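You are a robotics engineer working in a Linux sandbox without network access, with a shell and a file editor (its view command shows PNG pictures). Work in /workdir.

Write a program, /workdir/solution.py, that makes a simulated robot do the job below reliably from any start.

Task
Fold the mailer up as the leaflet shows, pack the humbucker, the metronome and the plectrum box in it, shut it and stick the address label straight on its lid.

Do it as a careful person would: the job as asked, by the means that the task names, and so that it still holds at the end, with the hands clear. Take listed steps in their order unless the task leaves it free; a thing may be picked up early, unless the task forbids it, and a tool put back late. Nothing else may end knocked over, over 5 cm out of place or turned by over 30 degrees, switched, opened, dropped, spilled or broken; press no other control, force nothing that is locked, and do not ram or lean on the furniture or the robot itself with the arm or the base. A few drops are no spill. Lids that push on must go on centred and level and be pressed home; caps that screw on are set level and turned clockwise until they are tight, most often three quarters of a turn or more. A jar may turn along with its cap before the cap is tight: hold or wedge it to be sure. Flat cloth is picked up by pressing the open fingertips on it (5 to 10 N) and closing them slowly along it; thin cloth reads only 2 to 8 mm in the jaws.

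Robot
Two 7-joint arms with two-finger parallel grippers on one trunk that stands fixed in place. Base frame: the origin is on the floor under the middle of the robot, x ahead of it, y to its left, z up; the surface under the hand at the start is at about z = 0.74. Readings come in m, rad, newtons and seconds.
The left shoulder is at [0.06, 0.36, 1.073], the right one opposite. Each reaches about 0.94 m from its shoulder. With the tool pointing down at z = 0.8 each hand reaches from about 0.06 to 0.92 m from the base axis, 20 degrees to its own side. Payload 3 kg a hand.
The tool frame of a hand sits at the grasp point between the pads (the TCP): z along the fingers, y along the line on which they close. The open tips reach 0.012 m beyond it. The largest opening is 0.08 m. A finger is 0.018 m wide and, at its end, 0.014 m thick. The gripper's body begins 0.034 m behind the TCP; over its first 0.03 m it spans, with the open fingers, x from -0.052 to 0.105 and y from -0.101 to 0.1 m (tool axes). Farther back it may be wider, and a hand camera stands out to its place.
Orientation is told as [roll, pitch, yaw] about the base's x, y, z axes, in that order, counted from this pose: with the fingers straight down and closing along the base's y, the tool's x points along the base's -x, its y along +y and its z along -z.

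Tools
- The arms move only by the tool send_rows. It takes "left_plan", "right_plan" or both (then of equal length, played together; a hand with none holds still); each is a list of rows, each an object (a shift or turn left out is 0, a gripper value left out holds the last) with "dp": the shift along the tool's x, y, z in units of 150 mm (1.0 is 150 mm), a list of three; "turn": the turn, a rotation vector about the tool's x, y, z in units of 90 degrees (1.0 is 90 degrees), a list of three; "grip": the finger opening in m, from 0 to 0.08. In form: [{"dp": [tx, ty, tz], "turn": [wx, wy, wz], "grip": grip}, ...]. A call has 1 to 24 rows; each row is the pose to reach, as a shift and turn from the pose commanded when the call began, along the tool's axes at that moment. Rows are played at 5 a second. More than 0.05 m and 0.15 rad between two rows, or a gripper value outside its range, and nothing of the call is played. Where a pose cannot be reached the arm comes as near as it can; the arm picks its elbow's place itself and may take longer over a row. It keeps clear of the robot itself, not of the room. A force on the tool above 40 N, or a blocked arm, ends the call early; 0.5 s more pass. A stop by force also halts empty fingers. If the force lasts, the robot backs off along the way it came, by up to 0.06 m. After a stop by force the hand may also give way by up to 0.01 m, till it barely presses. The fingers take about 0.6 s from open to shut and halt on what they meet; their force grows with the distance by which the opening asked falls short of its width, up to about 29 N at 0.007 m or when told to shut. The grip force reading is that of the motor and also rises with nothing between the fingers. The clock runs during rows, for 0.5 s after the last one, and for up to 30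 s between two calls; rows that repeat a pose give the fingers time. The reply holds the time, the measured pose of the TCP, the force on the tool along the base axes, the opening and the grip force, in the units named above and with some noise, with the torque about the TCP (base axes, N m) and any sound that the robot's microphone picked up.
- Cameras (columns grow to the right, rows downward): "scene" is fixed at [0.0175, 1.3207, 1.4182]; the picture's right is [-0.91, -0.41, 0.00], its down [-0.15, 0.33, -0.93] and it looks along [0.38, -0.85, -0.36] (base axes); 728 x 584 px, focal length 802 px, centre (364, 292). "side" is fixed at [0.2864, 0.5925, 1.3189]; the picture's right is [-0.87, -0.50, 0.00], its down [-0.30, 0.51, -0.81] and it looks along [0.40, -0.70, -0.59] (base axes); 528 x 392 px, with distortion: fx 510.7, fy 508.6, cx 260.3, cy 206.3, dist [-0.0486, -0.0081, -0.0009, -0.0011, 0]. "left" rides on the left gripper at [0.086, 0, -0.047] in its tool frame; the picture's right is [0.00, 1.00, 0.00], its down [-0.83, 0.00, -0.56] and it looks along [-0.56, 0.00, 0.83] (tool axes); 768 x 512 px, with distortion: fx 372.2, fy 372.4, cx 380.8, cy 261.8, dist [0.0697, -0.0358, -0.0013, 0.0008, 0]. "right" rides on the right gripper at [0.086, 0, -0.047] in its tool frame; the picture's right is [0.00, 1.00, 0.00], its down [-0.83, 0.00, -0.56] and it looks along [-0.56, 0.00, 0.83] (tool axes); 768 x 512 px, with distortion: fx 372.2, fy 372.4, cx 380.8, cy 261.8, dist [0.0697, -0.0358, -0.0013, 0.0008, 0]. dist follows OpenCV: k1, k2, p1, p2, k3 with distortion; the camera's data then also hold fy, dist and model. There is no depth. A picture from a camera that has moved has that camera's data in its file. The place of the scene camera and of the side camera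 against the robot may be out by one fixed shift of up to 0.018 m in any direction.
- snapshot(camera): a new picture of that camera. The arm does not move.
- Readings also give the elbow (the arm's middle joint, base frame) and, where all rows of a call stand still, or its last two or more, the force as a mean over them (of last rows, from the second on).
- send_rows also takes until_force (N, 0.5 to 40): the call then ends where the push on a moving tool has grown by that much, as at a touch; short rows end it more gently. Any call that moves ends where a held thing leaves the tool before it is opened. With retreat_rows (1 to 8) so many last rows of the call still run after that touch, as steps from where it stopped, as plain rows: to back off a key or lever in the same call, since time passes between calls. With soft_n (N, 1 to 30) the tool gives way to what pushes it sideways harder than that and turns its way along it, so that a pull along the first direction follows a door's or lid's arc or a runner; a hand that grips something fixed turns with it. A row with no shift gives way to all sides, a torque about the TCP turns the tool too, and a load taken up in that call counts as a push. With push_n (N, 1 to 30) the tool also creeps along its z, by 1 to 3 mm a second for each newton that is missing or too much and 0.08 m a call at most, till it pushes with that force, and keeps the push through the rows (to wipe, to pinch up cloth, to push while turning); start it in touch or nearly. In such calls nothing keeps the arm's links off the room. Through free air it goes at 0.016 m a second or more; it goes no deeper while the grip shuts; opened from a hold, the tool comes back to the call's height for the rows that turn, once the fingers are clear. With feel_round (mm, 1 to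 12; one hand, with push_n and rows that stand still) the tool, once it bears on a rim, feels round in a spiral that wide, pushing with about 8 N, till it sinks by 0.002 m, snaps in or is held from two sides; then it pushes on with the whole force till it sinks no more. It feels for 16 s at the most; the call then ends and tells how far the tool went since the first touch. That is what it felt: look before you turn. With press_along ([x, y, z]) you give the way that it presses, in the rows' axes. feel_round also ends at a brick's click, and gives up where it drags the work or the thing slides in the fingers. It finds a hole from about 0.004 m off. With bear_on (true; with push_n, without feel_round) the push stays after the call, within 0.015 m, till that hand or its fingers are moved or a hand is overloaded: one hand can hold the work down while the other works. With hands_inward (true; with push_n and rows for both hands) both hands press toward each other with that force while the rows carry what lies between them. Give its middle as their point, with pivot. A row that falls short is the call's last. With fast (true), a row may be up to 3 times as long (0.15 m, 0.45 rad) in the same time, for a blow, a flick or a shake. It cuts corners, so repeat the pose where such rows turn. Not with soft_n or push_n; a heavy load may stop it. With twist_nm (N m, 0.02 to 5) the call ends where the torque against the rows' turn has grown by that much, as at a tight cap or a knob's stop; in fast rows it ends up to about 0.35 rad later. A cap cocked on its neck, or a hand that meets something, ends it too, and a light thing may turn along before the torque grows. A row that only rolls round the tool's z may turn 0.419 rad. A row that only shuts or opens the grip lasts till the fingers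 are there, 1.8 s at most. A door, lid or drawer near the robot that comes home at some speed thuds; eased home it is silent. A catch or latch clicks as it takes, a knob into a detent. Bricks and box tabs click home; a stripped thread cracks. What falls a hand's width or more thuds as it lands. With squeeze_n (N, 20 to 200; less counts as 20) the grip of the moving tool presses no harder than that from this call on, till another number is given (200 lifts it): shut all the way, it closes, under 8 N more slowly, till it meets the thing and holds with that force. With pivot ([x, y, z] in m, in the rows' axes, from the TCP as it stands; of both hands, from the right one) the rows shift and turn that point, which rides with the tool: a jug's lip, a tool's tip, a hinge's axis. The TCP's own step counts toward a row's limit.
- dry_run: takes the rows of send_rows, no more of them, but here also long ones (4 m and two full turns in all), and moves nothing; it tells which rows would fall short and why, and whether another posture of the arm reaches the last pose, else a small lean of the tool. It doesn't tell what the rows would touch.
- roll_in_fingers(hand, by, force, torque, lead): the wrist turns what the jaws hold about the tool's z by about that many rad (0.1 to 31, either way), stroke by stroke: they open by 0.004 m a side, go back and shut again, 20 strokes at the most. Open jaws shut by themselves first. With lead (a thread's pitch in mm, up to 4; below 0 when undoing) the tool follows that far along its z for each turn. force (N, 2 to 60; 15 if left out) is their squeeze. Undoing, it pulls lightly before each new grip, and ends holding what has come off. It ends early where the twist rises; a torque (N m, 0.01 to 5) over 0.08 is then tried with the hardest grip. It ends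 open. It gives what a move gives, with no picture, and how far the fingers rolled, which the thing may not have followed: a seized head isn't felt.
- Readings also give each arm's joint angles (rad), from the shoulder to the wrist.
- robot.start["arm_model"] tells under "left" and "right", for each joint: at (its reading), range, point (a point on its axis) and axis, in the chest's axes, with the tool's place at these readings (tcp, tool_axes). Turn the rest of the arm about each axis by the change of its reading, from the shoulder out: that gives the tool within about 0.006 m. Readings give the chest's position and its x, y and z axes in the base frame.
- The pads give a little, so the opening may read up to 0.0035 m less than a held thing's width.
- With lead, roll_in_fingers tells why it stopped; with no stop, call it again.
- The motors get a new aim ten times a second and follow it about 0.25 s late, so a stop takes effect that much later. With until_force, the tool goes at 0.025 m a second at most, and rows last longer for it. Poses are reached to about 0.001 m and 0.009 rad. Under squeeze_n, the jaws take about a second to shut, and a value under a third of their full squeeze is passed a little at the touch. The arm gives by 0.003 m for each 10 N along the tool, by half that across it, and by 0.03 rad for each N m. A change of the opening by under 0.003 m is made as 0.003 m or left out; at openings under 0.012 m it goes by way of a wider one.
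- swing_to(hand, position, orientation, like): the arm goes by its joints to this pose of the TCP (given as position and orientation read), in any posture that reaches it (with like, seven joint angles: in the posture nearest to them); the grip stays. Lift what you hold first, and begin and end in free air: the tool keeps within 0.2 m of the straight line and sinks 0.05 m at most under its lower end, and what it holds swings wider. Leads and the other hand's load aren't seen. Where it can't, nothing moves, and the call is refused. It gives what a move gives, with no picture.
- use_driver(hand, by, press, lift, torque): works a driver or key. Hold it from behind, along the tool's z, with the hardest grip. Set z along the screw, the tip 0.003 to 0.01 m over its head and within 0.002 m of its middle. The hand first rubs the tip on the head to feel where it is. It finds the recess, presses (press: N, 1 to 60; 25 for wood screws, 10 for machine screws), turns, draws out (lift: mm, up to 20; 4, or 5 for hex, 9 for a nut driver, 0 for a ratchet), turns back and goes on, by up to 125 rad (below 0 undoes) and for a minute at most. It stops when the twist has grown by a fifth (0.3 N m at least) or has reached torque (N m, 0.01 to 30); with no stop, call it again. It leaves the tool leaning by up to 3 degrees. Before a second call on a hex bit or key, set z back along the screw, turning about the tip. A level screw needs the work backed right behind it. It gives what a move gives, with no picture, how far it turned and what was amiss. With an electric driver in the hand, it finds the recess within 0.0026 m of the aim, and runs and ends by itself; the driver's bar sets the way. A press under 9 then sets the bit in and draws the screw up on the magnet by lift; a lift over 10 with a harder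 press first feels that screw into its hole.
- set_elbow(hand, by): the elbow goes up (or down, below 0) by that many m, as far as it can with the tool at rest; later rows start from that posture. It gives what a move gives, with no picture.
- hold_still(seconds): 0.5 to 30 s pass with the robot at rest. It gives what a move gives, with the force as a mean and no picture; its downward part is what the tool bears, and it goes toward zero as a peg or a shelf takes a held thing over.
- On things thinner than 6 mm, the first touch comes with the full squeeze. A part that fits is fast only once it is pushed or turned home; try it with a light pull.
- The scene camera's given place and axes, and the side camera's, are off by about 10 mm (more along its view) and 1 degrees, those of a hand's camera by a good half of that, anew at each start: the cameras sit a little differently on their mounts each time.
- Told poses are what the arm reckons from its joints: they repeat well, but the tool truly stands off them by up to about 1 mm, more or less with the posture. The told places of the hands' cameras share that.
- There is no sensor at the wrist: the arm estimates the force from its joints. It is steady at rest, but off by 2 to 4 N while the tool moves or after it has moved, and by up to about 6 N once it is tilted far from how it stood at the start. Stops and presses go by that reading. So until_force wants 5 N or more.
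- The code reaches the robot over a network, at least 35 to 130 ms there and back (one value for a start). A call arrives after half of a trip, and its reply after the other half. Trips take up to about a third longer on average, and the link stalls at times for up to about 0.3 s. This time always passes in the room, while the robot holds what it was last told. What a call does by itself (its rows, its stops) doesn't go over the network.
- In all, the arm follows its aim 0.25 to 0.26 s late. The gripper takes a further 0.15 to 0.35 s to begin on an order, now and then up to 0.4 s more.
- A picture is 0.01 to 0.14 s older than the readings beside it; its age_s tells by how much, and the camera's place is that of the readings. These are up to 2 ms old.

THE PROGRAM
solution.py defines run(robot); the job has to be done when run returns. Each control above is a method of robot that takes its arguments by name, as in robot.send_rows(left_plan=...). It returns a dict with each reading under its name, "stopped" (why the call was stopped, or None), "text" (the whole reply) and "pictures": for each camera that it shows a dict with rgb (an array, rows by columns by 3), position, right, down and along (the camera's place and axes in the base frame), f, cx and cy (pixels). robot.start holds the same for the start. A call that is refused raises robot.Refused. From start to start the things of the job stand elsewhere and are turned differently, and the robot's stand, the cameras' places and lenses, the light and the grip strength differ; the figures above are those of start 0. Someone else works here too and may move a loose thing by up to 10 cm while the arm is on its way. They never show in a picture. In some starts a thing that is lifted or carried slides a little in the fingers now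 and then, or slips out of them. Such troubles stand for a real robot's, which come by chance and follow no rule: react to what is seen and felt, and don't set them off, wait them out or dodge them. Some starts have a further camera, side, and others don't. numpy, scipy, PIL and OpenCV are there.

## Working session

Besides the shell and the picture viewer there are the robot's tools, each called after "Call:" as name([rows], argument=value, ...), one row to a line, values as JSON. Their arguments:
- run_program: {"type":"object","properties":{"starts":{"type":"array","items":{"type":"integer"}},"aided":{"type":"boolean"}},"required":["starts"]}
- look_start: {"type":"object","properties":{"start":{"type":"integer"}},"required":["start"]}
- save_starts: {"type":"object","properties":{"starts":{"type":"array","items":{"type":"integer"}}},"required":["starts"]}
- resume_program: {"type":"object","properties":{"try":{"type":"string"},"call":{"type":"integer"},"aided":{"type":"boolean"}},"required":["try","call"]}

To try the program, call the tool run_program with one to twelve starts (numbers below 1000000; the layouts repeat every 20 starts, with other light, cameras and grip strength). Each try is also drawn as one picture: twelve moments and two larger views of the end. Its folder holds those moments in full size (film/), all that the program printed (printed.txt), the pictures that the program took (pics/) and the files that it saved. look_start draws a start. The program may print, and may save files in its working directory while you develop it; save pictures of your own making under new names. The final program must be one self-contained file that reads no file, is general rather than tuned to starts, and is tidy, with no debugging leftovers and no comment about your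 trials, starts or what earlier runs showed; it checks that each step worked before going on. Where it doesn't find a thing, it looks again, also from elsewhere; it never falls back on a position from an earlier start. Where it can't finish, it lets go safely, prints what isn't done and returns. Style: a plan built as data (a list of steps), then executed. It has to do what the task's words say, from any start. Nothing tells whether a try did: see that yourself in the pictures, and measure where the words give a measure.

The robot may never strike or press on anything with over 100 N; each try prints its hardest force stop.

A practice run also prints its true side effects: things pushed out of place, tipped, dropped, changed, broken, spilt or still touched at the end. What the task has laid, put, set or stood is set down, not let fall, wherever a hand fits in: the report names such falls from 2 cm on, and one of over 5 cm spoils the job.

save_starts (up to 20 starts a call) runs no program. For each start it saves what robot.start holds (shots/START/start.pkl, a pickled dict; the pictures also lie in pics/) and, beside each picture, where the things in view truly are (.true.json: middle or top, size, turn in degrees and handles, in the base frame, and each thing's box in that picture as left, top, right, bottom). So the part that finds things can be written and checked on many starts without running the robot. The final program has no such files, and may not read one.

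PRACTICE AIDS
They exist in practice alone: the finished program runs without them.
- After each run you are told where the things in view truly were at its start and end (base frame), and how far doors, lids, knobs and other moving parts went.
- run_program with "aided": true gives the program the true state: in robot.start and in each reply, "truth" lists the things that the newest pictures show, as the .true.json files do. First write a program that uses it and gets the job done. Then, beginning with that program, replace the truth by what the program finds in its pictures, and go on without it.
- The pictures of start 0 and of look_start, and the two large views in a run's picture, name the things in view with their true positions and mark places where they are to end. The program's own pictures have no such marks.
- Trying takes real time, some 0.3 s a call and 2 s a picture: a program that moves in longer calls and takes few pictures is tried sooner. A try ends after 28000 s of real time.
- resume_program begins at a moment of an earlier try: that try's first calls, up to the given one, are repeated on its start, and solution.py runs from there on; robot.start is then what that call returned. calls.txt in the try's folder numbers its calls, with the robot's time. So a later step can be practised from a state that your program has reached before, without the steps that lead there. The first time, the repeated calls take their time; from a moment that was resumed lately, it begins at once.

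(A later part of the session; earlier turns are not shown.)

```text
truly, at the start (base frame, m): mailer middle [0.514, 0.023, 0.741], turned -116.0 degrees; humbucker middle [0.411, 0.292, 0.75], turned -28.0 degrees; mailer inside top [0.518, 0.021, 0.743], turned -116.0 degrees; metronome middle [0.52, 0.319, 0.749], turned -143.0 degrees; plectrum box middle [0.693, 0.203, 0.749], turned -66.0 degrees; address label middle [0.588, -0.298, 0.816], turned -106.0 degrees; label feeder middle [0.639, -0.313, 0.777], turned -106.0 degrees; mailer right lid wing middle [0.606, -0.141, 0.741], turned to 0.0 degrees (shut 90.0, open 0.0); mailer right back ear middle [0.531, -0.116, 0.741], turned to 0.0 degrees (shut 90.0, open 0.0); mailer left front ear middle [0.498, 0.162, 0.741], turned to -0.0 degrees (shut 90.0, open 0.0); mailer right inner wall middle [0.433, -0.142, 0.741], turned to 0.0 degrees (shut 90.0, open 0.0); mailer right wall top middle [0.446, -0.116, 0.741], turned to -0.0 degrees (shut 90.0, open 0.0); mailer right outer wall middle [0.459, -0.089, 0.741], turned to -0.0 degrees (shut 90.0, open 0.0); mailer left inner wall middle [0.596, 0.188, 0.741], turned to 0.0 degrees (shut 90.0, open 0.0); mailer left wall top middle [0.583, 0.162, 0.741], turned to -0.0 degrees (shut 90.0, open 0.0); mailer lid middle [0.653, -0.045, 0.741], turned to -0.0 degrees (shut 90.0, open 0.0)
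truly, at the end (base frame, m): mailer middle [0.512, 0.06, 0.741], turned -92.0 degrees; humbucker middle [0.516, 0.1, 0.753], turned -3.0 degrees; mailer inside top [0.516, 0.06, 0.743], turned -92.0 degrees; metronome middle [0.534, 0.03, 0.752], turned -92.0 degrees; plectrum box middle [0.495, 0.032, 0.752], turned -92.0 degrees; address label middle [0.51, 0.044, 0.794], turned -92.0 degrees; mailer right wall top middle [0.508, -0.035, 0.795], turned to 88.5 degrees (shut 90.0, open 0.0); mailer left wall top middle [0.515, 0.155, 0.794], turned to 94.2 degrees (shut 90.0, open 0.0); mailer right outer wall middle [0.508, -0.039, 0.768], turned to 89.5 degrees (shut 90.0, open 0.0); mailer left outer wall middle [0.515, 0.158, 0.768], turned to 89.5 degrees (shut 90.0, open 0.0); mailer right lid wing middle [0.509, -0.026, 0.773], turned to 94.1 degrees (shut 90.0, open 0.0); mailer left lid wing middle [0.515, 0.145, 0.773], turned to 94.9 degrees (shut 90.0, open 0.0); mailer right inner wall middle [0.508, -0.032, 0.769], turned to 90.8 degrees (shut 90.0, open 0.0); mailer left inner wall middle [0.515, 0.151, 0.768], turned to 85.0 degrees (shut 90.0, open 0.0); mailer left front ear middle [0.485, 0.156, 0.767], turned to 89.4 degrees (shut 90.0, open 0.0); mailer right front ear middle [0.479, -0.034, 0.767], turned to 89.4 degrees (shut 90.0, open 0.0)
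truly, parts that move: mailer right lid wing turns from 90 (shut) to 0 (open) degrees: 0 at the start, 0 to 160.1 on the way, 94.1 at the end; mailer right back ear turns from 90 (shut) to 0 (open) degrees: 0 at the start, -1 to 145.5 on the way, 89.4 at the end; mailer left front ear turns from 90 (shut) to 0 (open) degrees: -0 at the start, -1.3 to 150.1 on the way, 89.4 at the end; mailer right inner wall turns from 90 (shut) to 0 (open) degrees: 0 at the start, -0.1 to 105.2 on the way, 90.8 at the end; mailer right wall top turns from 90 (shut) to 0 (open) degrees: -0 at the start, -0 to 99.4 on the way, 88.5 at the end; mailer right outer wall turns from 90 (shut) to 0 (open) degrees: -0 at the start, -0.1 to 90.5 on the way, 89.5 at the end; mailer left inner wall turns from 90 (shut) to 0 (open) degrees: 0 at the start, -0.3 to 116 on the way, 85 at the end; mailer left wall top turns from 90 (shut) to 0 (open) degrees: -0 at the start, -0.4 to 95.6 on the way, 94.2 at the end

start 234: the program ran to its end; ended at 1048 s after 645 calls; force stops 0; side effects: none; picture: runs/091_start234/film.png
truly, at the start (base frame, m): mailer middle [0.583, -0.03, 0.741], turned -86.0 degrees; humbucker middle [0.738, 0.33, 0.75], turned 18.0 degrees; mailer inside top [0.587, -0.029, 0.743], turned -86.0 degrees; metronome middle [0.613, 0.271, 0.749], turned -46.0 degrees; plectrum box middle [0.704, 0.206, 0.749], turned 161.0 degrees; address label middle [0.591, -0.385, 0.816], turned -107.0 degrees; mailer left inner wall middle [0.572, 0.154, 0.741], turned to 0.0 degrees (shut 90.0, open 0.0); mailer right inner wall middle [0.595, -0.213, 0.741], turned to 0.0 degrees (shut 90.0, open 0.0); label feeder middle [0.641, -0.4, 0.777], turned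 -107.0 degrees; mailer right wall top middle [0.593, -0.184, 0.741], turned to -0.0 degrees (shut 90.0, open 0.0); mailer left wall top middle [0.574, 0.125, 0.741], turned to -0.0 degrees (shut 90.0, open 0.0); mailer right outer wall middle [0.591, -0.154, 0.741], turned to -0.0 degrees (shut 90.0, open 0.0); mailer right back ear middle [0.667, -0.142, 0.741], turned to 0.0 degrees (shut 90.0, open 0.0); mailer left front ear middle [0.499, 0.082, 0.741], turned to -0.0 degrees (shut 90.0, open 0.0); mailer left outer wall middle [0.575, 0.095, 0.741], turned to -0.0 degrees (shut 90.0, open 0.0); mailer right front ear middle [0.514, -0.152, 0.741], turned to -0.0 degrees (shut 90.0, open 0.0)
truly, at the end (base frame, m): mailer middle [0.524, 0.061, 0.741], turned -91.0 degrees; humbucker middle [0.526, 0.104, 0.753], turned -1.0 degrees; mailer inside top [0.528, 0.061, 0.743], turned -91.0 degrees; metronome middle [0.547, 0.034, 0.752], turned -90.0 degrees; plectrum box middle [0.507, 0.034, 0.752], turned -90.0 degrees; address label middle [0.524, 0.046, 0.794], turned -91.0 degrees; mailer left wall top middle [0.525, 0.156, 0.794], turned to 94.4 degrees (shut 90.0, open 0.0); mailer right wall top middle [0.523, -0.034, 0.795], turned to 90.3 degrees (shut 90.0, open 0.0); mailer left outer wall middle [0.525, 0.159, 0.768], turned to 89.5 degrees (shut 90.0, open 0.0); mailer right outer wall middle [0.523, -0.038, 0.768], turned to 89.5 degrees (shut 90.0, open 0.0); mailer left lid wing middle [0.526, 0.146, 0.773], turned to 94.3 degrees (shut 90.0, open 0.0); mailer right lid wing middle [0.524, -0.025, 0.773], turned to 94.0 degrees (shut 90.0, open 0.0); mailer left inner wall middle [0.525, 0.152, 0.768], turned to 84.8 degrees (shut 90.0, open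 0.0); mailer right inner wall middle [0.524, -0.031, 0.769], turned to 88.9 degrees (shut 90.0, open 0.0); mailer left front ear middle [0.496, 0.156, 0.767], turned to 89.4 degrees (shut 90.0, open 0.0); mailer right front ear middle [0.494, -0.034, 0.767], turned to 89.4 degrees (shut 90.0, open 0.0)
truly, parts that move: mailer left inner wall turns from 90 (shut) to 0 (open) degrees: 0 at the start, -0.3 to 111.2 on the way, 84.8 at the end; mailer right inner wall turns from 90 (shut) to 0 (open) degrees: 0 at the start, 0 to 106.3 on the way, 88.9 at the end; mailer right wall top turns from 90 (shut) to 0 (open) degrees: -0 at the start, -0 to 99.3 on the way, 90.3 at the end; mailer left wall top turns from 90 (shut) to 0 (open) degrees: -0 at the start, -0.4 to 95.8 on the way, 94.4 at the end; mailer right outer wall turns from 90 (shut) to 0 (open) degrees: -0 at the start, -0 to 90.5 on the way, 89.5 at the end; mailer right back ear turns from 90 (shut) to 0 (open) degrees: 0 at the start, -0.9 to 147.8 on the way, 89.4 at the end; mailer left front ear turns from 90 (shut) to 0 (open) degrees: -0 at the start, -1.5 to 150.1 on the way, 89.4 at the end; mailer left outer wall turns from 90 (shut) to 0 (open) degrees: -0 at the start, -0.3 to 90.5 on the way, 89.5 at the end

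start 235: the program ran to its end; ended at 1214 s after 749 calls; force stops 0; side effects: none; picture: runs/091_start235/film.png
truly, at the start (base frame, m): mailer middle [0.452, -0.064, 0.741], turned 152.0 degrees; humbucker middle [0.451, 0.239, 0.75], turned 61.0 degrees; mailer inside top [0.45, -0.067, 0.743], turned 152.0 degrees; metronome middle [0.569, 0.291, 0.749], turned -45.0 degrees; plectrum box middle [0.353, 0.323, 0.749], turned 44.0 degrees; address label middle [0.421, -0.349, 0.816], turned -103.0 degrees; leaflet middle [0.776, -0.106, 0.873], turned -101.0 degrees; mailer left inner wall middle [0.614, -0.15, 0.741], turned to 0.0 degrees (shut 90.0, open 0.0); mailer left wall top middle [0.588, -0.136, 0.741], turned to -0.0 degrees (shut 90.0, open 0.0); mailer left outer wall middle [0.562, -0.122, 0.741], turned to -0.0 degrees (shut 90.0, open 0.0); mailer left front ear middle [0.591, -0.051, 0.741], turned to -0.0 degrees (shut 90.0, open 0.0); power plug middle [0.487, 0.451, 0.745], turned 90.0 degrees; mailer left back ear middle [0.519, -0.186, 0.741], turned to 0.0 degrees (shut 90.0, open 0.0); power plug middle [0.487, 0.493, 0.745], turned 90.0 degrees; mailer left lid wing middle [0.473, -0.25, 0.741], turned to 0.0 degrees (shut 90.0, open 0.0); mailer front wall middle [0.488, 0.005, 0.741], turned to 0.0 degrees (shut 90.0, open 0.0)
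truly, at the end (base frame, m): mailer middle [0.484, 0.06, 0.741], turned -90.0 degrees; humbucker middle [0.486, 0.104, 0.753], turned 179.0 degrees; mailer inside top [0.488, 0.06, 0.743], turned -90.0 degrees; metronome middle [0.507, 0.032, 0.752], turned -90.0 degrees; plectrum box middle [0.465, 0.032, 0.752], turned 89.0 degrees; address label middle [0.484, 0.044, 0.794], turned -89.0 degrees; mailer right wall top middle [0.483, -0.035, 0.795], turned to 81.1 degrees (shut 90.0, open 0.0); mailer left wall top middle [0.484, 0.156, 0.794], turned to 94.6 degrees (shut 90.0, open 0.0); mailer left outer wall middle [0.484, 0.159, 0.768], turned to 89.5 degrees (shut 90.0, open 0.0); mailer right outer wall middle [0.483, -0.038, 0.768], turned to 89.5 degrees (shut 90.0, open 0.0); mailer left lid wing middle [0.485, 0.146, 0.773], turned to 94.8 degrees (shut 90.0, open 0.0); mailer right lid wing middle [0.484, -0.025, 0.773], turned to 94.6 degrees (shut 90.0, open 0.0); mailer right inner wall middle [0.483, -0.031, 0.77], turned to 98.1 degrees (shut 90.0, open 0.0); mailer left inner wall middle [0.484, 0.152, 0.768], turned to 84.6 degrees (shut 90.0, open 0.0); mailer left front ear middle [0.455, 0.156, 0.767], turned to 89.4 degrees (shut 90.0, open 0.0); mailer right front ear middle [0.453, -0.035, 0.767], turned to 89.4 degrees (shut 90.0, open 0.0)
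truly, parts that move: mailer left inner wall turns from 90 (shut) to 0 (open) degrees: 0 at the start, -0.2 to 110.7 on the way, 84.6 at the end; mailer left wall top turns from 90 (shut) to 0 (open) degrees: -0 at the start, -0.4 to 95.2 on the way, 94.6 at the end; mailer left outer wall turns from 90 (shut) to 0 (open) degrees: -0 at the start, -0.3 to 90.6 on the way, 89.5 at the end; mailer left front ear turns from 90 (shut) to 0 (open) degrees: -0 at the start, -1.3 to 150.6 on the way, 89.4 at the end; mailer left back ear turns from 90 (shut) to 0 (open) degrees: 0 at the start, -5.2 to 140 on the way, 89.4 at the end; mailer left lid wing turns from 90 (shut) to 0 (open) degrees: 0 at the start, -2.3 to 160.6 on the way, 94.8 at the end; mailer front wall turns from 90 (shut) to 0 (open) degrees: 0 at the start, -2.1 to 134.9 on the way, 89.3 at the end; mailer right front ear turns from 90 (shut) to 0 (open) degrees: -0 at the start, -0.1 to 156.8 on the way, 89.4 at the end

start 237: the program ran to its end; ended at 1253 s after 740 calls; force stops 0; side effects: none; picture: runs/091_start237/film.png
truly, at the start (base frame, m): mailer middle [0.646, -0.034, 0.741], turned 134.0 degrees; humbucker middle [0.68, 0.312, 0.75], turned 30.0 degrees; mailer inside top [0.644, -0.037, 0.743], turned 134.0 degrees; metronome middle [0.712, 0.18, 0.749], turned -88.0 degrees; plectrum box middle [0.616, 0.187, 0.749], turned -34.0 degrees; address label middle [0.607, -0.364, 0.816], turned -114.0 degrees; mailer left lid wing middle [0.61, -0.219, 0.741], turned to 0.0 degrees (shut 90.0, open 0.0); mailer tuck flap middle [0.484, -0.193, 0.741], turned to -0.0 degrees (shut 90.0, open 0.0); mailer lid middle [0.536, -0.142, 0.741], turned to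 -0.0 degrees (shut 90.0, open 0.0); mailer left back ear middle [0.674, -0.172, 0.741], turned to 0.0 degrees (shut 90.0, open 0.0); label feeder middle [0.655, -0.386, 0.777], turned -114.0 degrees; mailer back wall middle [0.591, -0.089, 0.741], turned to -0.0 degrees (shut 90.0, open 0.0); mailer right lid wing middle [0.461, -0.067, 0.741], turned to 0.0 degrees (shut 90.0, open 0.0); mailer left outer wall middle [0.734, -0.124, 0.741], turned to -0.0 degrees (shut 90.0, open 0.0); mailer left wall top middle [0.755, -0.145, 0.741], turned to -0.0 degrees (shut 90.0, open 0.0); mailer left inner wall middle [0.775, -0.166, 0.741], turned to -0.0 degrees (shut 90.0, open 0.0)
truly, at the end (base frame, m): mailer middle [0.524, 0.069, 0.741], turned -88.0 degrees; humbucker middle [0.525, 0.111, 0.753], turned 2.0 degrees; mailer inside top [0.528, 0.069, 0.743], turned -88.0 degrees; metronome middle [0.548, 0.039, 0.752], turned 91.0 degrees; plectrum box middle [0.508, 0.039, 0.752], turned -88.0 degrees; address label middle [0.52, 0.053, 0.794], turned -88.0 degrees; mailer right wall top middle [0.527, -0.026, 0.795], turned to 85.9 degrees (shut 90.0, open 0.0); mailer left wall top middle [0.52, 0.164, 0.794], turned to 94.7 degrees (shut 90.0, open 0.0); mailer left outer wall middle [0.52, 0.168, 0.768], turned to 89.5 degrees (shut 90.0, open 0.0); mailer right outer wall middle [0.527, -0.029, 0.768], turned to 89.5 degrees (shut 90.0, open 0.0); mailer left lid wing middle [0.521, 0.155, 0.773], turned to 94.9 degrees (shut 90.0, open 0.0); mailer right lid wing middle [0.528, -0.016, 0.773], turned to 93.5 degrees (shut 90.0, open 0.0); mailer right inner wall middle [0.527, -0.022, 0.769], turned to 93.3 degrees (shut 90.0, open 0.0); mailer left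 inner wall middle [0.52, 0.161, 0.768], turned to 84.6 degrees (shut 90.0, open 0.0); mailer left back ear middle [0.549, 0.165, 0.766], turned to 89.4 degrees (shut 90.0, open 0.0); mailer right front ear middle [0.498, -0.027, 0.767], turned to 89.4 degrees (shut 90.0, open 0.0)
truly, parts that move: mailer left lid wing turns from 90 (shut) to 0 (open) degrees: 0 at the start, -0.8 to 161.4 on the way, 94.9 at the end; mailer tuck flap turns from 90 (shut) to 0 (open) degrees: -0 at the start, -0.4 to 115.6 on the way, 88 at the end; mailer lid turns from 90 (shut) to 0 (open) degrees: -0 at the start, -0 to 91.5 on the way, 91.5 at the end; mailer left back ear turns from 90 (shut) to 0 (open) degrees: 0 at the start, -5.3 to 141.5 on the way, 89.4 at the end; mailer back wall turns from 90 (shut) to 0 (open) degrees: -0 at the start, -0.1 to 91.6 on the way, 91.2 at the end; mailer right lid wing turns from 90 (shut) to 0 (open) degrees: 0 at the start, 0 to 160 on the way, 93.5 at the end; mailer left outer wall turns from 90 (shut) to 0 (open) degrees: -0 at the start, -0 to 90.6 on the way, 89.5 at the end; mailer left wall top turns from 90 (shut) to 0 (open) degrees: -0 at the start, -0.4 to 95.9 on the way, 94.7 at the end

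start 238: the program ran to its end; ended at 1079 s after 655 calls; force stops 0; side effects: none; picture: runs/091_start238/film.png
truly, at the start (base frame, m): mailer middle [0.435, 0.084, 0.741], turned -160.0 degrees; humbucker middle [0.349, 0.23, 0.75], turned -87.0 degrees; mailer inside top [0.437, 0.081, 0.743], turned -160.0 degrees; metronome middle [0.416, 0.315, 0.749], turned -84.0 degrees; plectrum box middle [0.304, 0.37, 0.749], turned 167.0 degrees; address label middle [0.423, -0.335, 0.816], turned -93.0 degrees; mailer lid middle [0.488, -0.061, 0.741], turned to -0.0 degrees (shut 90.0, open 0.0); mailer back wall middle [0.462, 0.011, 0.741], turned to -0.0 degrees (shut 90.0, open 0.0); mailer tuck flap middle [0.513, -0.129, 0.741], turned to -0.0 degrees (shut 90.0, open 0.0); mailer right lid wing middle [0.389, -0.098, 0.741], turned to 0.0 degrees (shut 90.0, open 0.0); mailer left lid wing middle [0.588, -0.025, 0.741], turned to 0.0 degrees (shut 90.0, open 0.0); power plug middle [0.487, 0.451, 0.745], turned 90.0 degrees; mailer right back ear middle [0.351, -0.027, 0.741], turned to 0.0 degrees (shut 90.0, open 0.0); mailer left back ear middle [0.572, 0.052, 0.741], turned to 0.0 degrees (shut 90.0, open 0.0); power lead middle [0.375, 0.472, 0.742]; power plug middle [0.487, 0.493, 0.745], turned 90.0 degrees
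truly, at the end (base frame, m): mailer middle [0.515, 0.058, 0.741], turned -90.0 degrees; humbucker middle [0.515, 0.101, 0.753], turned 0.0 degrees; mailer inside top [0.519, 0.058, 0.743], turned -90.0 degrees; metronome middle [0.536, 0.031, 0.752], turned -90.0 degrees; plectrum box middle [0.495, 0.03, 0.752], turned -90.0 degrees; address label middle [0.513, 0.042, 0.794], turned -90.0 degrees; mailer right wall top middle [0.515, -0.037, 0.795], turned to 83.4 degrees (shut 90.0, open 0.0); mailer left wall top middle [0.515, 0.154, 0.794], turned to 93.9 degrees (shut 90.0, open 0.0); mailer right outer wall middle [0.515, -0.04, 0.768], turned to 89.5 degrees (shut 90.0, open 0.0); mailer left outer wall middle [0.515, 0.157, 0.768], turned to 89.5 degrees (shut 90.0, open 0.0); mailer right lid wing middle [0.516, -0.027, 0.773], turned to 95.8 degrees (shut 90.0, open 0.0); mailer right inner wall middle [0.515, -0.033, 0.77], turned to 95.7 degrees (shut 90.0, open 0.0); mailer left lid wing middle [0.516, 0.144, 0.773], turned to 94.4 degrees (shut 90.0, open 0.0); mailer left inner wall middle [0.515, 0.15, 0.768], turned to 85.3 degrees (shut 90.0, open 0.0); mailer right front ear middle [0.486, -0.037, 0.767], turned to 89.4 degrees (shut 90.0, open 0.0); mailer left front ear middle [0.485, 0.154, 0.767], turned to 89.4 degrees (shut 90.0, open 0.0)
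truly, parts that move: mailer lid turns from 90 (shut) to 0 (open) degrees: -0 at the start, -0 to 91.5 on the way, 91.5 at the end; mailer back wall turns from 90 (shut) to 0 (open) degrees: -0 at the start, -0 to 91.6 on the way, 91.1 at the end; mailer tuck flap turns from 90 (shut) to 0 (open) degrees: -0 at the start, -0.6 to 119.5 on the way, 88 at the end; mailer right lid wing turns from 90 (shut) to 0 (open) degrees: 0 at the start, 0 to 162.2 on the way, 95.8 at the end; mailer left lid wing turns from 90 (shut) to 0 (open) degrees: 0 at the start, -1 to 159.9 on the way, 94.4 at the end; mailer right back ear turns from 90 (shut) to 0 (open) degrees: 0 at the start, -1 to 145.4 on the way, 89.4 at the end; mailer left back ear turns from 90 (shut) to 0 (open) degrees: 0 at the start, -4.6 to 140.8 on the way, 89.4 at the end; mailer right outer wall turns from 90 (shut) to 0 (open) degrees: -0 at the start, -0 to 90.5 on the way, 89.5 at the end

start 239: the program ran to its end; ended at 1083 s after 680 calls; force stops 0; side effects: none; picture: runs/091_start239/film.png
truly, at the start (base frame, m): mailer middle [0.393, -0.012, 0.741], turned -85.0 degrees; humbucker middle [0.394, 0.328, 0.75], turned 148.0 degrees; mailer inside top [0.397, -0.012, 0.743], turned -85.0 degrees; metronome middle [0.555, 0.19, 0.749], turned 11.0 degrees; plectrum box middle [0.558, 0.279, 0.749], turned -140.0 degrees; mailer right back ear middle [0.479, -0.123, 0.741], turned to 0.0 degrees (shut 90.0, open 0.0); mailer right lid wing middle [0.556, -0.106, 0.741], turned to 0.0 degrees (shut 90.0, open 0.0); mailer right outer wall middle [0.403, -0.137, 0.741], turned to -0.0 degrees (shut 90.0, open 0.0); mailer right wall top middle [0.405, -0.167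, 0.741], turned to -0.0 degrees (shut 90.0, open 0.0); mailer right inner wall middle [0.408, -0.196, 0.741], turned to 0.0 degrees (shut 90.0, open 0.0); mailer back wall middle [0.471, -0.006, 0.741], turned to -0.0 degrees (shut 90.0, open 0.0); mailer lid middle [0.547, 0.0, 0.741], turned to -0.0 degrees (shut 90.0, open 0.0); mailer left inner wall middle [0.379, 0.171, 0.741], turned to 0.0 degrees (shut 90.0, open 0.0); mailer left back ear middle [0.46, 0.111, 0.741], turned to 0.0 degrees (shut 90.0, open 0.0); mailer left lid wing middle [0.539, 0.106, 0.741], turned to 0.0 degrees (shut 90.0, open 0.0); mailer left wall top middle [0.381, 0.142, 0.741], turned to -0.0 degrees (shut 90.0, open 0.0)
truly, at the end (base frame, m): mailer middle [0.486, 0.059, 0.741], turned -89.0 degrees; humbucker middle [0.487, 0.101, 0.753], turned -179.0 degrees; mailer inside top [0.49, 0.059, 0.743], turned -89.0 degrees; metronome middle [0.51, 0.031, 0.752], turned 90.0 degrees; plectrum box middle [0.469, 0.031, 0.752], turned -90.0 degrees; address label middle [0.485, 0.042, 0.794], turned -90.0 degrees; mailer right wall top middle [0.487, -0.036, 0.795], turned to 81.8 degrees (shut 90.0, open 0.0); mailer left wall top middle [0.484, 0.154, 0.794], turned to 94.5 degrees (shut 90.0, open 0.0); mailer left outer wall middle [0.484, 0.158, 0.768], turned to 89.5 degrees (shut 90.0, open 0.0); mailer right outer wall middle [0.487, -0.039, 0.768], turned to 89.5 degrees (shut 90.0, open 0.0); mailer left lid wing middle [0.485, 0.145, 0.773], turned to 94.6 degrees (shut 90.0, open 0.0); mailer right lid wing middle [0.488, -0.026, 0.773], turned to 95.0 degrees (shut 90.0, open 0.0); mailer right inner wall middle [0.487, -0.032, 0.77], turned to 97.4 degrees (shut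 90.0, open 0.0); mailer left inner wall middle [0.484, 0.151, 0.768], turned to 84.7 degrees (shut 90.0, open 0.0); mailer left front ear middle [0.455, 0.154, 0.767], turned to 89.4 degrees (shut 90.0, open 0.0); mailer right front ear middle [0.458, -0.036, 0.767], turned to 89.4 degrees (shut 90.0, open 0.0)
truly, parts that move: mailer right back ear turns from 90 (shut) to 0 (open) degrees: 0 at the start, -1 to 146.4 on the way, 89.5 at the end; mailer right lid wing turns from 90 (shut) to 0 (open) degrees: 0 at the start, 0 to 161 on the way, 95 at the end; mailer right outer wall turns from 90 (shut) to 0 (open) degrees: -0 at the start, -0 to 90.5 on the way, 89.5 at the end; mailer right wall top turns from 90 (shut) to 0 (open) degrees: -0 at the start, -0 to 99.4 on the way, 81.8 at the end; mailer right inner wall turns from 90 (shut) to 0 (open) degrees: 0 at the start, 0 to 100.4 on the way, 97.4 at the end; mailer back wall turns from 90 (shut) to 0 (open) degrees: -0 at the start, -0.8 to 91.5 on the way, 91.2 at the end; mailer lid turns from 90 (shut) to 0 (open) degrees: -0 at the start, -0.2 to 91.5 on the way, 91.5 at the end; mailer left inner wall turns from 90 (shut) to 0 (open) degrees: 0 at the start, -0.2 to 110.5 on the way, 84.7 at the end
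```

```bash
cd /workdir; for r in runs/091_*; do echo "### $r"; grep -v "^==\|^   mailer\|^   humb\|share\|true label\|^ *$\|   edge\|held thing left" $r/printed.txt | sed 's/ (the readings are.*//' | cut -c1-200; done
```

```text
### runs/091_start222
   [284] fold_end/lock_end:  heard: click
   [339] fold_end/lock_end:  heard: click
   label in hand [507.2  39.5 -90. ] meant [509.3  42.1 -90.1]
   label in hand [510.2  41.7 -90.1] meant [509.3  42.1 -90.1]
   label on lid [513.6  42.6 -89.6] {}
   label on lid [513.6  42.5 -89.6] {}
   label on lid [513.9  43.2 -89.5] {}
The mailer is packed, shut and labelled.
### runs/091_start224
   [289] fold_end/lock_end:  heard: click
   [351] fold_end/lock_end:  heard: click
Trouble while trying to pack the metronome: the mailer has been moved
Trouble while trying to pack the metronome: the metronome was not set down in the box
Trouble while trying to pack the metronome: the front wall is not in the fingers
Not done: pack the metronome, push the metronome to the back, pack the plectrum box, fold the lid's left wing, fold the lid's right wing, crease the tuck flap, fold the tuck flap, shut the lid, lay th
### runs/091_start227
   [273] fold_end/lock_end:  heard: click
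   [329] fold_end/lock_end:  heard: click
   [614] stick_label/peel_label: stopped in row 2 (right hand): the force on the tool passed its limit at 40 N
   label in hand [499.8  47.3 -90.7] meant [496.6  45.4 -90.6]
   label in hand [498.3  46.6 -90.6] meant [496.6  45.4 -90.6]
   label on lid [499.4  47.2 -91.1] {}
   label on lid [499.4  47.2 -91.1] {}
   label on lid [500.   47.4 -91. ] {}
The mailer is packed, shut and labelled.
### runs/091_start229
   [272] fold_end/lock_end:  heard: click
   [333] fold_end/lock_end:  heard: click
   label in hand [512.4  41.  -88.7] meant [512.7  42.7 -88.9]
   label in hand [509.4  40.4 -89.8] meant [512.7  42.7 -88.9]
   label on lid [511.2  43.6 -90.3] {}
   label on lid [511.2  43.6 -90.3] {}
   label on lid [511.4  43.8 -90.2] {}
The mailer is packed, shut and labelled.
### runs/091_start231
   [260] fold_end/lock_end:  heard: click
   [321] fold_end/lock_end:  heard: click
   label in hand [501.6  41.1 -88.6] meant [500.   43.1 -89.5]
   label in hand [501.1  44.5 -89.9] meant [500.   43.1 -89.5]
   label on lid [501.9  46.4 -89.4] {}
   label on lid [501.9  46.4 -89.4] {}
   label on lid [502.3  46.6 -89.3] {}
The mailer is packed, shut and labelled.
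### runs/091_start232
   [244] fold_end/lock_end:  heard: click
   [299] fold_end/lock_end:  heard: click
   label in hand [509.2  39.5 -89.7] meant [506.6  43.  -91.4]
   label in hand [506.6  41.7 -92. ] meant [506.6  43.  -91.4]
   label on lid [507.2  42.2 -92.6] {}
   label on lid [507.1  42.2 -92.6] {}
   label on lid [507.7  43.  -92.6] {}
The mailer is packed, shut and labelled.
### runs/091_start233
   [331] fold_end/lock_end:  heard: click
   [385] fold_end/lock_end:  heard: click
   label in hand [512.1  42.  -89.5] meant [511.1  42.9 -89.5]
   label in hand [507.   41.8 -91.3] meant [511.1  42.9 -89.5]
   label on lid [508.2  43.3 -91.8] {}
   label on lid [508.3  43.3 -91.8] {}
   label on lid [508.9  43.8 -91.8] {}
The mailer is packed, shut and labelled.
### runs/091_start234
   [222] fold_end/lock_end:  heard: click
   [277] fold_end/lock_end:  heard: click
   label in hand [519.9  42.9 -90.8] meant [519.2  42.1 -90.7]
   label in hand [520.   43.2 -91. ] meant [519.2  42.1 -90.7]
   label on lid [522.4  45.1 -91. ] {}
   label on lid [522.4  45.2 -91. ] {}
   label on lid [522.8  45.6 -90.8] {}
The mailer is packed, shut and labelled.
### runs/091_start235
   [260] fold_end/lock_end:  heard: click
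   [314] fold_end/lock_end:  heard: click
   label in hand [480.5  42.  -89.6] meant [479.7  44.1 -88.7]
   label in hand [480.9  42.6 -88.5] meant [479.7  44.1 -88.7]
   label on lid [482.2  44.2 -88.6] {}
   label on lid [482.2  44.2 -88.6] {}
   label on lid [482.8  44.5 -88.5] {}
The mailer is packed, shut and labelled.
### runs/091_start237
   [284] fold_end/lock_end:  heard: click
   [347] fold_end/lock_end:  heard: click
   label in hand [518.5  50.6 -87.8] meant [519.   51.8 -87.9]
   label in hand [516.   51.2 -88. ] meant [519.   51.8 -87.9]
   label on lid [518.5  52.2 -88. ] {}
   label on lid [518.6  52.2 -88. ] {}
   label on lid [519.1  52.6 -87.9] {}
The mailer is packed, shut and labelled.
### runs/091_start238
   [246] fold_end/lock_end:  heard: click
   [302] fold_end/lock_end:  heard: click
   label in hand [510.9  41.5 -89.4] meant [510.3  41.1 -89.8]
   label in hand [511.3  42.3 -90.3] meant [510.3  41.1 -89.8]
   label on lid [513.1  41.8 -90.1] {}
   label on lid [513.1  41.8 -90.1] {}
   label on lid [513.3  41.9 -90. ] {}
The mailer is packed, shut and labelled.
### runs/091_start239
   [274] fold_end/lock_end:  heard: click
   label in hand [481.2  40.6 -89.9] meant [481.6  41.4 -89.5]
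   label in hand [482.2  40.8 -89.8] meant [481.6  41.4 -89.5]
   label on lid [484.2  41.8 -90. ] {}
   label on lid [484.2  41.8 -89.9] {}
   label on lid [484.5  42.1 -89.9] {}
The mailer is packed, shut and labelled.
```

```bash
cd /workdir; ls runs | tail -15; cat runs/091_start224/printed.txt | grep -v "^==\|^   mailer\|^   humb\|share\|true label\|^ *$\|   edge\|held thing left" | head -80; wc -l src/*.py
```

```text
090_start206
090_start210
090_start216
091_start222
091_start224
091_start227
091_start229
091_start231
091_start232
091_start233
091_start234
091_start235
091_start237
091_start238
091_start239
   [289] fold_end/lock_end:  heard: click
   [351] fold_end/lock_end:  heard: click
Trouble while trying to pack the metronome: the mailer has been moved
Trouble while trying to pack the metronome: the metronome was not set down in the box
Trouble while trying to pack the metronome: the front wall is not in the fingers
Not done: pack the metronome, push the metronome to the back, pack the plectrum box, fold the lid's left wing, fold the lid's right wing, crease the tuck flap, fold the tuck flap, shut the lid, lay the label on the lid, press the label on straight
  112 src/a_geometry.py
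  181 src/b_arms.py
   97 src/c_model.py
  274 src/d_eyes.py
  117 src/e_job.py
  387 src/f_bench.py
  326 src/g_fold.py
  207 src/h_pack.py
  130 src/i_label.py
   76 src/j_plan.py
   16 src/x_click.py
   78 src/x_dev.py
   22 src/x_exp.py
    5 src/x_label.py
   15 src/x_lock.py
   27 src/x_slip.py
   10 src/x_survey.py
 2080 total
```

```bash
cd /workdir; cat src/h_pack.py
```

```text
# ---------------------------------------------------------------- packing

# Where the hand comes down with each item (u, v), clear of the lid's wings, the v at which it lets go, and how far
# in front of the item's middle the fingers take it. The open lid lets the hand go no farther back.
Berth = namedtuple("Berth", "u v stand shift")
BERTHS = {"humbucker": Berth(-41.5, -6, -6, 8), "metronome": Berth(27.5, -6, -6, 9), "plectrum box": Berth(28, -22, -16, 0)}


def before_lid(job):
    """How far forward the hand keeps while it is higher than the walls, since the lid leans in."""
    return np.interp(job.angles["lid"], (6, 26), (-30, -82))


def above_box(box, grip=80):
    return in_box(box, 0, -45, 180, grip)


def place_in(box, u, v):
    return vec(*box.point(u, v, 0)[:2], box.yaw + 90)


def fetch(job, name, shift, goal):
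    """Bring an item to the goal, and pick it up again when it slips."""
    for _ in range(6):
        if carry(job, name, shift, goal):
            return
        put_down(job, name)
    raise Trouble(f"the {name} keeps slipping out of the fingers")


def height_in(box, arms):
    return box.local(arms.aim["left"].p)[2] - TIP


def pack(job, name):
    """Carry an item low to the mailer, lift it over the side wall and set it down."""
    keep_in_place(job)
    arms, box, berth = job.arms, job.box(), BERTHS[name]
    arms.travel("left", in_box(box, -230, before_lid(job), 200))
    fetch(job, name, berth.shift, place_in(box, -215, berth.shift + before_lid(job)))
    if not job.glance("right"):
        put_down(job, name)
        raise Trouble("the mailer has been moved")
    ahead = before_lid(job)
    above = [in_box(box, berth.u, min(berth.v, v), z) for v, z in ((ahead, 82), (-12, 72), (-11, 60))]
    way = [in_box(box, -215, ahead, CARRY_Z), in_box(box, -210, ahead, 82), *above[:2]]
    arms.go("left", *way, step=45)
    if holds(job, name):
        arms.go("left", above[2], in_box(box, berth.u, berth.v, 11), step=5, until_force=8)
    z = height_in(box, arms)
    if z > 20 or not holds(job, name):
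        arms.go("left", *above[::-1], *way[1::-1])
        put_down(job, name)
        raise Trouble(f"the {name} was not set down in the box")
    arms.go("left", in_box(box, berth.u, berth.stand, z), step=3)
    arms.grip("left", arms.opening("left") + 5)
    job.packed.add(name)
    arms.go("left", in_box(box, berth.u, berth.stand - 1, z + 15), step=5)
    arms.go("left", *above[::-1], above_box(box))


def is_packed(job, name):
    """Whether the item shows where it was set down or else, by its colour, anywhere in the box."""
    box, berth = job.box(), BERTHS[name]
    views = job.views_from({"left": above_box(box)})
    place = place_in(box, berth.u, berth.stand + berth.shift)
    if name not in job.packed or not shows_in_box(views, name, place, (10, 10, 0)):
        if not shows_in_box(views, name, place_in(box, 0, 0), (30, 60, 89), by_colour=True):
            return False
    job.items[name] = place
    return True


def push_back(job, name):
    """Come down behind the front wall and push the item to the back wall. Fingertips that land on it drag it along."""
    keep_in_place(job)
    arms, box, u = job.arms, job.box(), BERTHS[name].u
    above = [above_box(box, 30), in_box(box, u, min(before_lid(job), -34.5), 82), in_box(box, u, -34.5, 66)]
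    arms.travel("left", above[0])
    arms.go("left", *above[1:])
    job.pushed_back = not arms.go("left", in_box(box, u, -34.5, 13), step=5, until_force=8)
    z = height_in(box, arms)
    if z < 30:
        arms.go("left", in_box(box, u, -3, z), step=4)
        arms.go("left", in_box(box, u, -13, z + 2), in_box(box, u, -13, 60))
    arms.go("left", *above[::-1])


# ---------------------------------------------------------------- wings, tuck flap and lid

# The way of the front finger's pad round a wing's crease: u, its distance ahead of the lid, its height, the opening.
WING_WAY = [(150, -34, 105, 24), (118, -30, 100, 24), (118, -14, 100, 24), (117, -2, 100, 28), (113, 9, 100, 36),
            (106, 18, 100, 46), (98, 24, 102, 52), (89, 28, 104, 52), (80, 30, 106, 46), (72, 29, 108, 36),
            (65, 26, 110, 29), (60, 21, 110, 23), (57, 16, 110, 17.5), (56, 14, 110, 16)]


def fold_wing(job, side):
    """One hand holds the box by its front wall; the other leads the wing round and squeezes it against the lid."""
    arms, end = job.arms, job.box(side)
    hold = Frame(*end.point(60, 0, 0)[:2], end.yaw, side)
    way = [end.at((u, 51.5 - ahead, z), 180, 74, y=-grip / 2, grip=grip) for u, ahead, z, grip in WING_WAY]
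    outside = end.at((200, 30, 190), 180, 74, grip=24)
    arms.go(end.hand, station(end), step=45)
    take_front_wall(arms, hold)
    arms.go(end.other, on_front_wall(hold, down=5))
    arms.swing(end.hand, outside, "lean out")
    arms.go(end.hand, *way[:2])
    arms.go(end.hand, *way[2:], step=5)
    arms.wait(6)
    arms.go(end.hand, *way[:5:-1], step=5)
    arms.go(end.hand, end.at((150, 27, 110), 180, 74, y=-26), outside)
    arms.swing(end.hand, station(end))
    leave_front_wall(arms, hold)
    job.angles.update({end.hand + " lid wing": 94, "lid": 2})


def on_lid(lid, length, out=0):
    """The point (v, z) that far along the lid and off its middle plane, the lid shut by that angle."""
    return (51.5, TOP - 1.3) + length * unit(90 + lid) + out * unit(lid)


def on_tuck(lid, tuck, length, out=0):
    return on_lid(lid, 99.7) + length * unit(90 + lid + tuck) + out * unit(lid + tuck)


def fork(box, point, lean, grip, finger=0, u=0):
    """Closing across the lid. Finger 1 aims the pad of the rear finger, -1 that of the front one."""
    return box.at((u, *point), 0, lean, -90, y=-finger * grip / 2, grip=grip)


def ridge(box, lid, tuck, on_flap, on_top, gap):
    """One fingertip on the tuck flap and the other on the lid."""
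    front, rear = on_tuck(lid, tuck, on_flap, HINGE), on_lid(lid, on_top, HINGE + gap)
    return fork(box, front, bearing(rear - front), np.linalg.norm(rear - front), -1)


@contextmanager
def held_down(job):
    """Meanwhile the left hand presses the box down by its left wall."""
    arms, box = job.arms, job.box()

    def on_wall(z):
        return box.at((-95.5 - 0.7 * max(z - 4, 0), 0, TOP + z), 0, 76, 180, x=-9, grip=68)

    arms.go("left", box.at((-260, 0, 230), 0), step=45)
    arms.swing("left", box.at((-230, 0, 200), 0, 76, 180, grip=68), "lean out")
    bear(arms, "left", on_wall, 22, 50)
    yield arms, box
    unbear(arms, "left", on_wall, 60)
    arms.go("left", box.at((-230, 0, 200), 0, 76, 180))
    arms.swing("left", station(job.box(-1)))


def crease_tuck_flap(job):
    """Pinch the flap and turn it forward, as far as the hand can lean."""
    def pinching(lid, tuck, down):
        return fork(box, on_tuck(lid, tuck, 2) - (0, down), lid + tuck, 0)

    lid, tuck = job.angles["lid"], job.angles.get("tuck flap", 0)
    with held_down(job) as (arms, box):
        arms.go("right", fork(box, (0, 260), 0, 50, u=190),
                *[fork(box, on_tuck(lid, tuck, up), lid + tuck, 50) for up in (86, 4)], step=45)
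        arms.pinch("right", "the tuck flap")
        arms.go("right", *[pinching(min(a / 2, 9), a, 2.5) for a in np.linspace(tuck, 51, 8)])
        arms.wait(2)
        arms.go("right", pinching(6, 38, 1), pinching(2.5, 26, 1))
        arms.go("right", *[fork(box, on_tuck(2, 28, 4), 30, 30)] * 3, fork(box, on_tuck(2, 28, 62), 30, 30),
                fork(box, (0, 250), 0, 30))
    job.angles.update({"lid": 3, "tuck flap": 26})


def fold_tuck_flap(job):
    """Press the creased flap's edge down with the shut fingertips."""
    def on_edge(lid, tuck, up):
        return fork(box, on_tuck(lid, tuck, 46) + (0, HINGE + up + 14 * max(0, math.tan(math.radians(tuck - 90)))), 0, 0)

    lid, tuck = job.angles["lid"], job.angles["tuck flap"]
    with held_down(job) as (arms, box):
        arms.go("right", fork(box, (0, 250), 0, 0, u=190), on_edge(lid, tuck, 45), on_edge(lid, tuck, 10))
        arms.go("right", on_edge(lid, tuck, -4), step=4)
        arms.go("right", *[on_edge(*angles, -4) for angles in np.linspace((lid, tuck), (1, 50), 7)[1:]])
        arms.go("right", *[on_edge(1, a, np.interp(a, (50, 90), (-4, -1))) for a in np.linspace(50, 100, 7)[1:]])
        arms.go("right", on_edge(1, 80, 0), on_edge(1, 60, 0), on_edge(1, 50, 10), fork(box, (20, 240), 0, 0))
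    job.angles.update({"lid": 2, "tuck flap": 50})


# Tucking in: the angles of lid and flap, the fingertips' places on flap and lid, and the rear one's gap.
TUCKING = [(52, 56, 29, 86, 0), (52, 80, 29, 76, 3), (53, 100, 29, 68, 4), (55, 118, 29, 64, 4),
           (60, 118, 29, 64, 4), (66, 117, 29, 64, 4), (70, 115, 28, 66, 3), (73, 110, 25, 68, 0),
           (77, 100, 20, 70, 0), (80, 85, 15, 72, 0)]


def shut_lid(job):
    """Push the lid half shut, squeeze the flap under it, lead that in behind the front wall and press the lid home."""
    with held_down(job) as (arms, box):
        arms.go("right", fork(box, (66, 230), 0, 80, 1, u=150), fork(box, (66, 220), 0, 80, 1), fork(box, (66, 146), 0, 80, 1))
        if arms.go("right", *[fork(box, on_lid(a, 88, HINGE), -a / 2, 80, 1) for a in np.linspace(0, 52, 7)], until_force=11):
            raise Trouble("a wing of the lid is caught on the side wall")
        arms.go("right", *[fork(box, on_lid(52, 88, HINGE), -26, 42, 1)] * 3)
        for row in TUCKING:
            arms.go("right", ridge(box, *row), step=6)
        for lid, length, lean in ((82, 73, 6), (88, 76, 0), (91, 80, 0)):
            arms.go("right", fork(box, on_lid(lid, length, HINGE), lean, 60, 1), step=5)
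        arms.wait(5)
        arms.go("right", fork(box, (-28, 70), 0, 60, 1), fork(box, (-28, 130), 0, 60, 1), fork(box, (0, 210), 0, 60), step=10)
    job.angles.update({"back wall": 90, "lid": 90, "tuck flap": 90, "left lid wing": 90, "right lid wing": 90})
```

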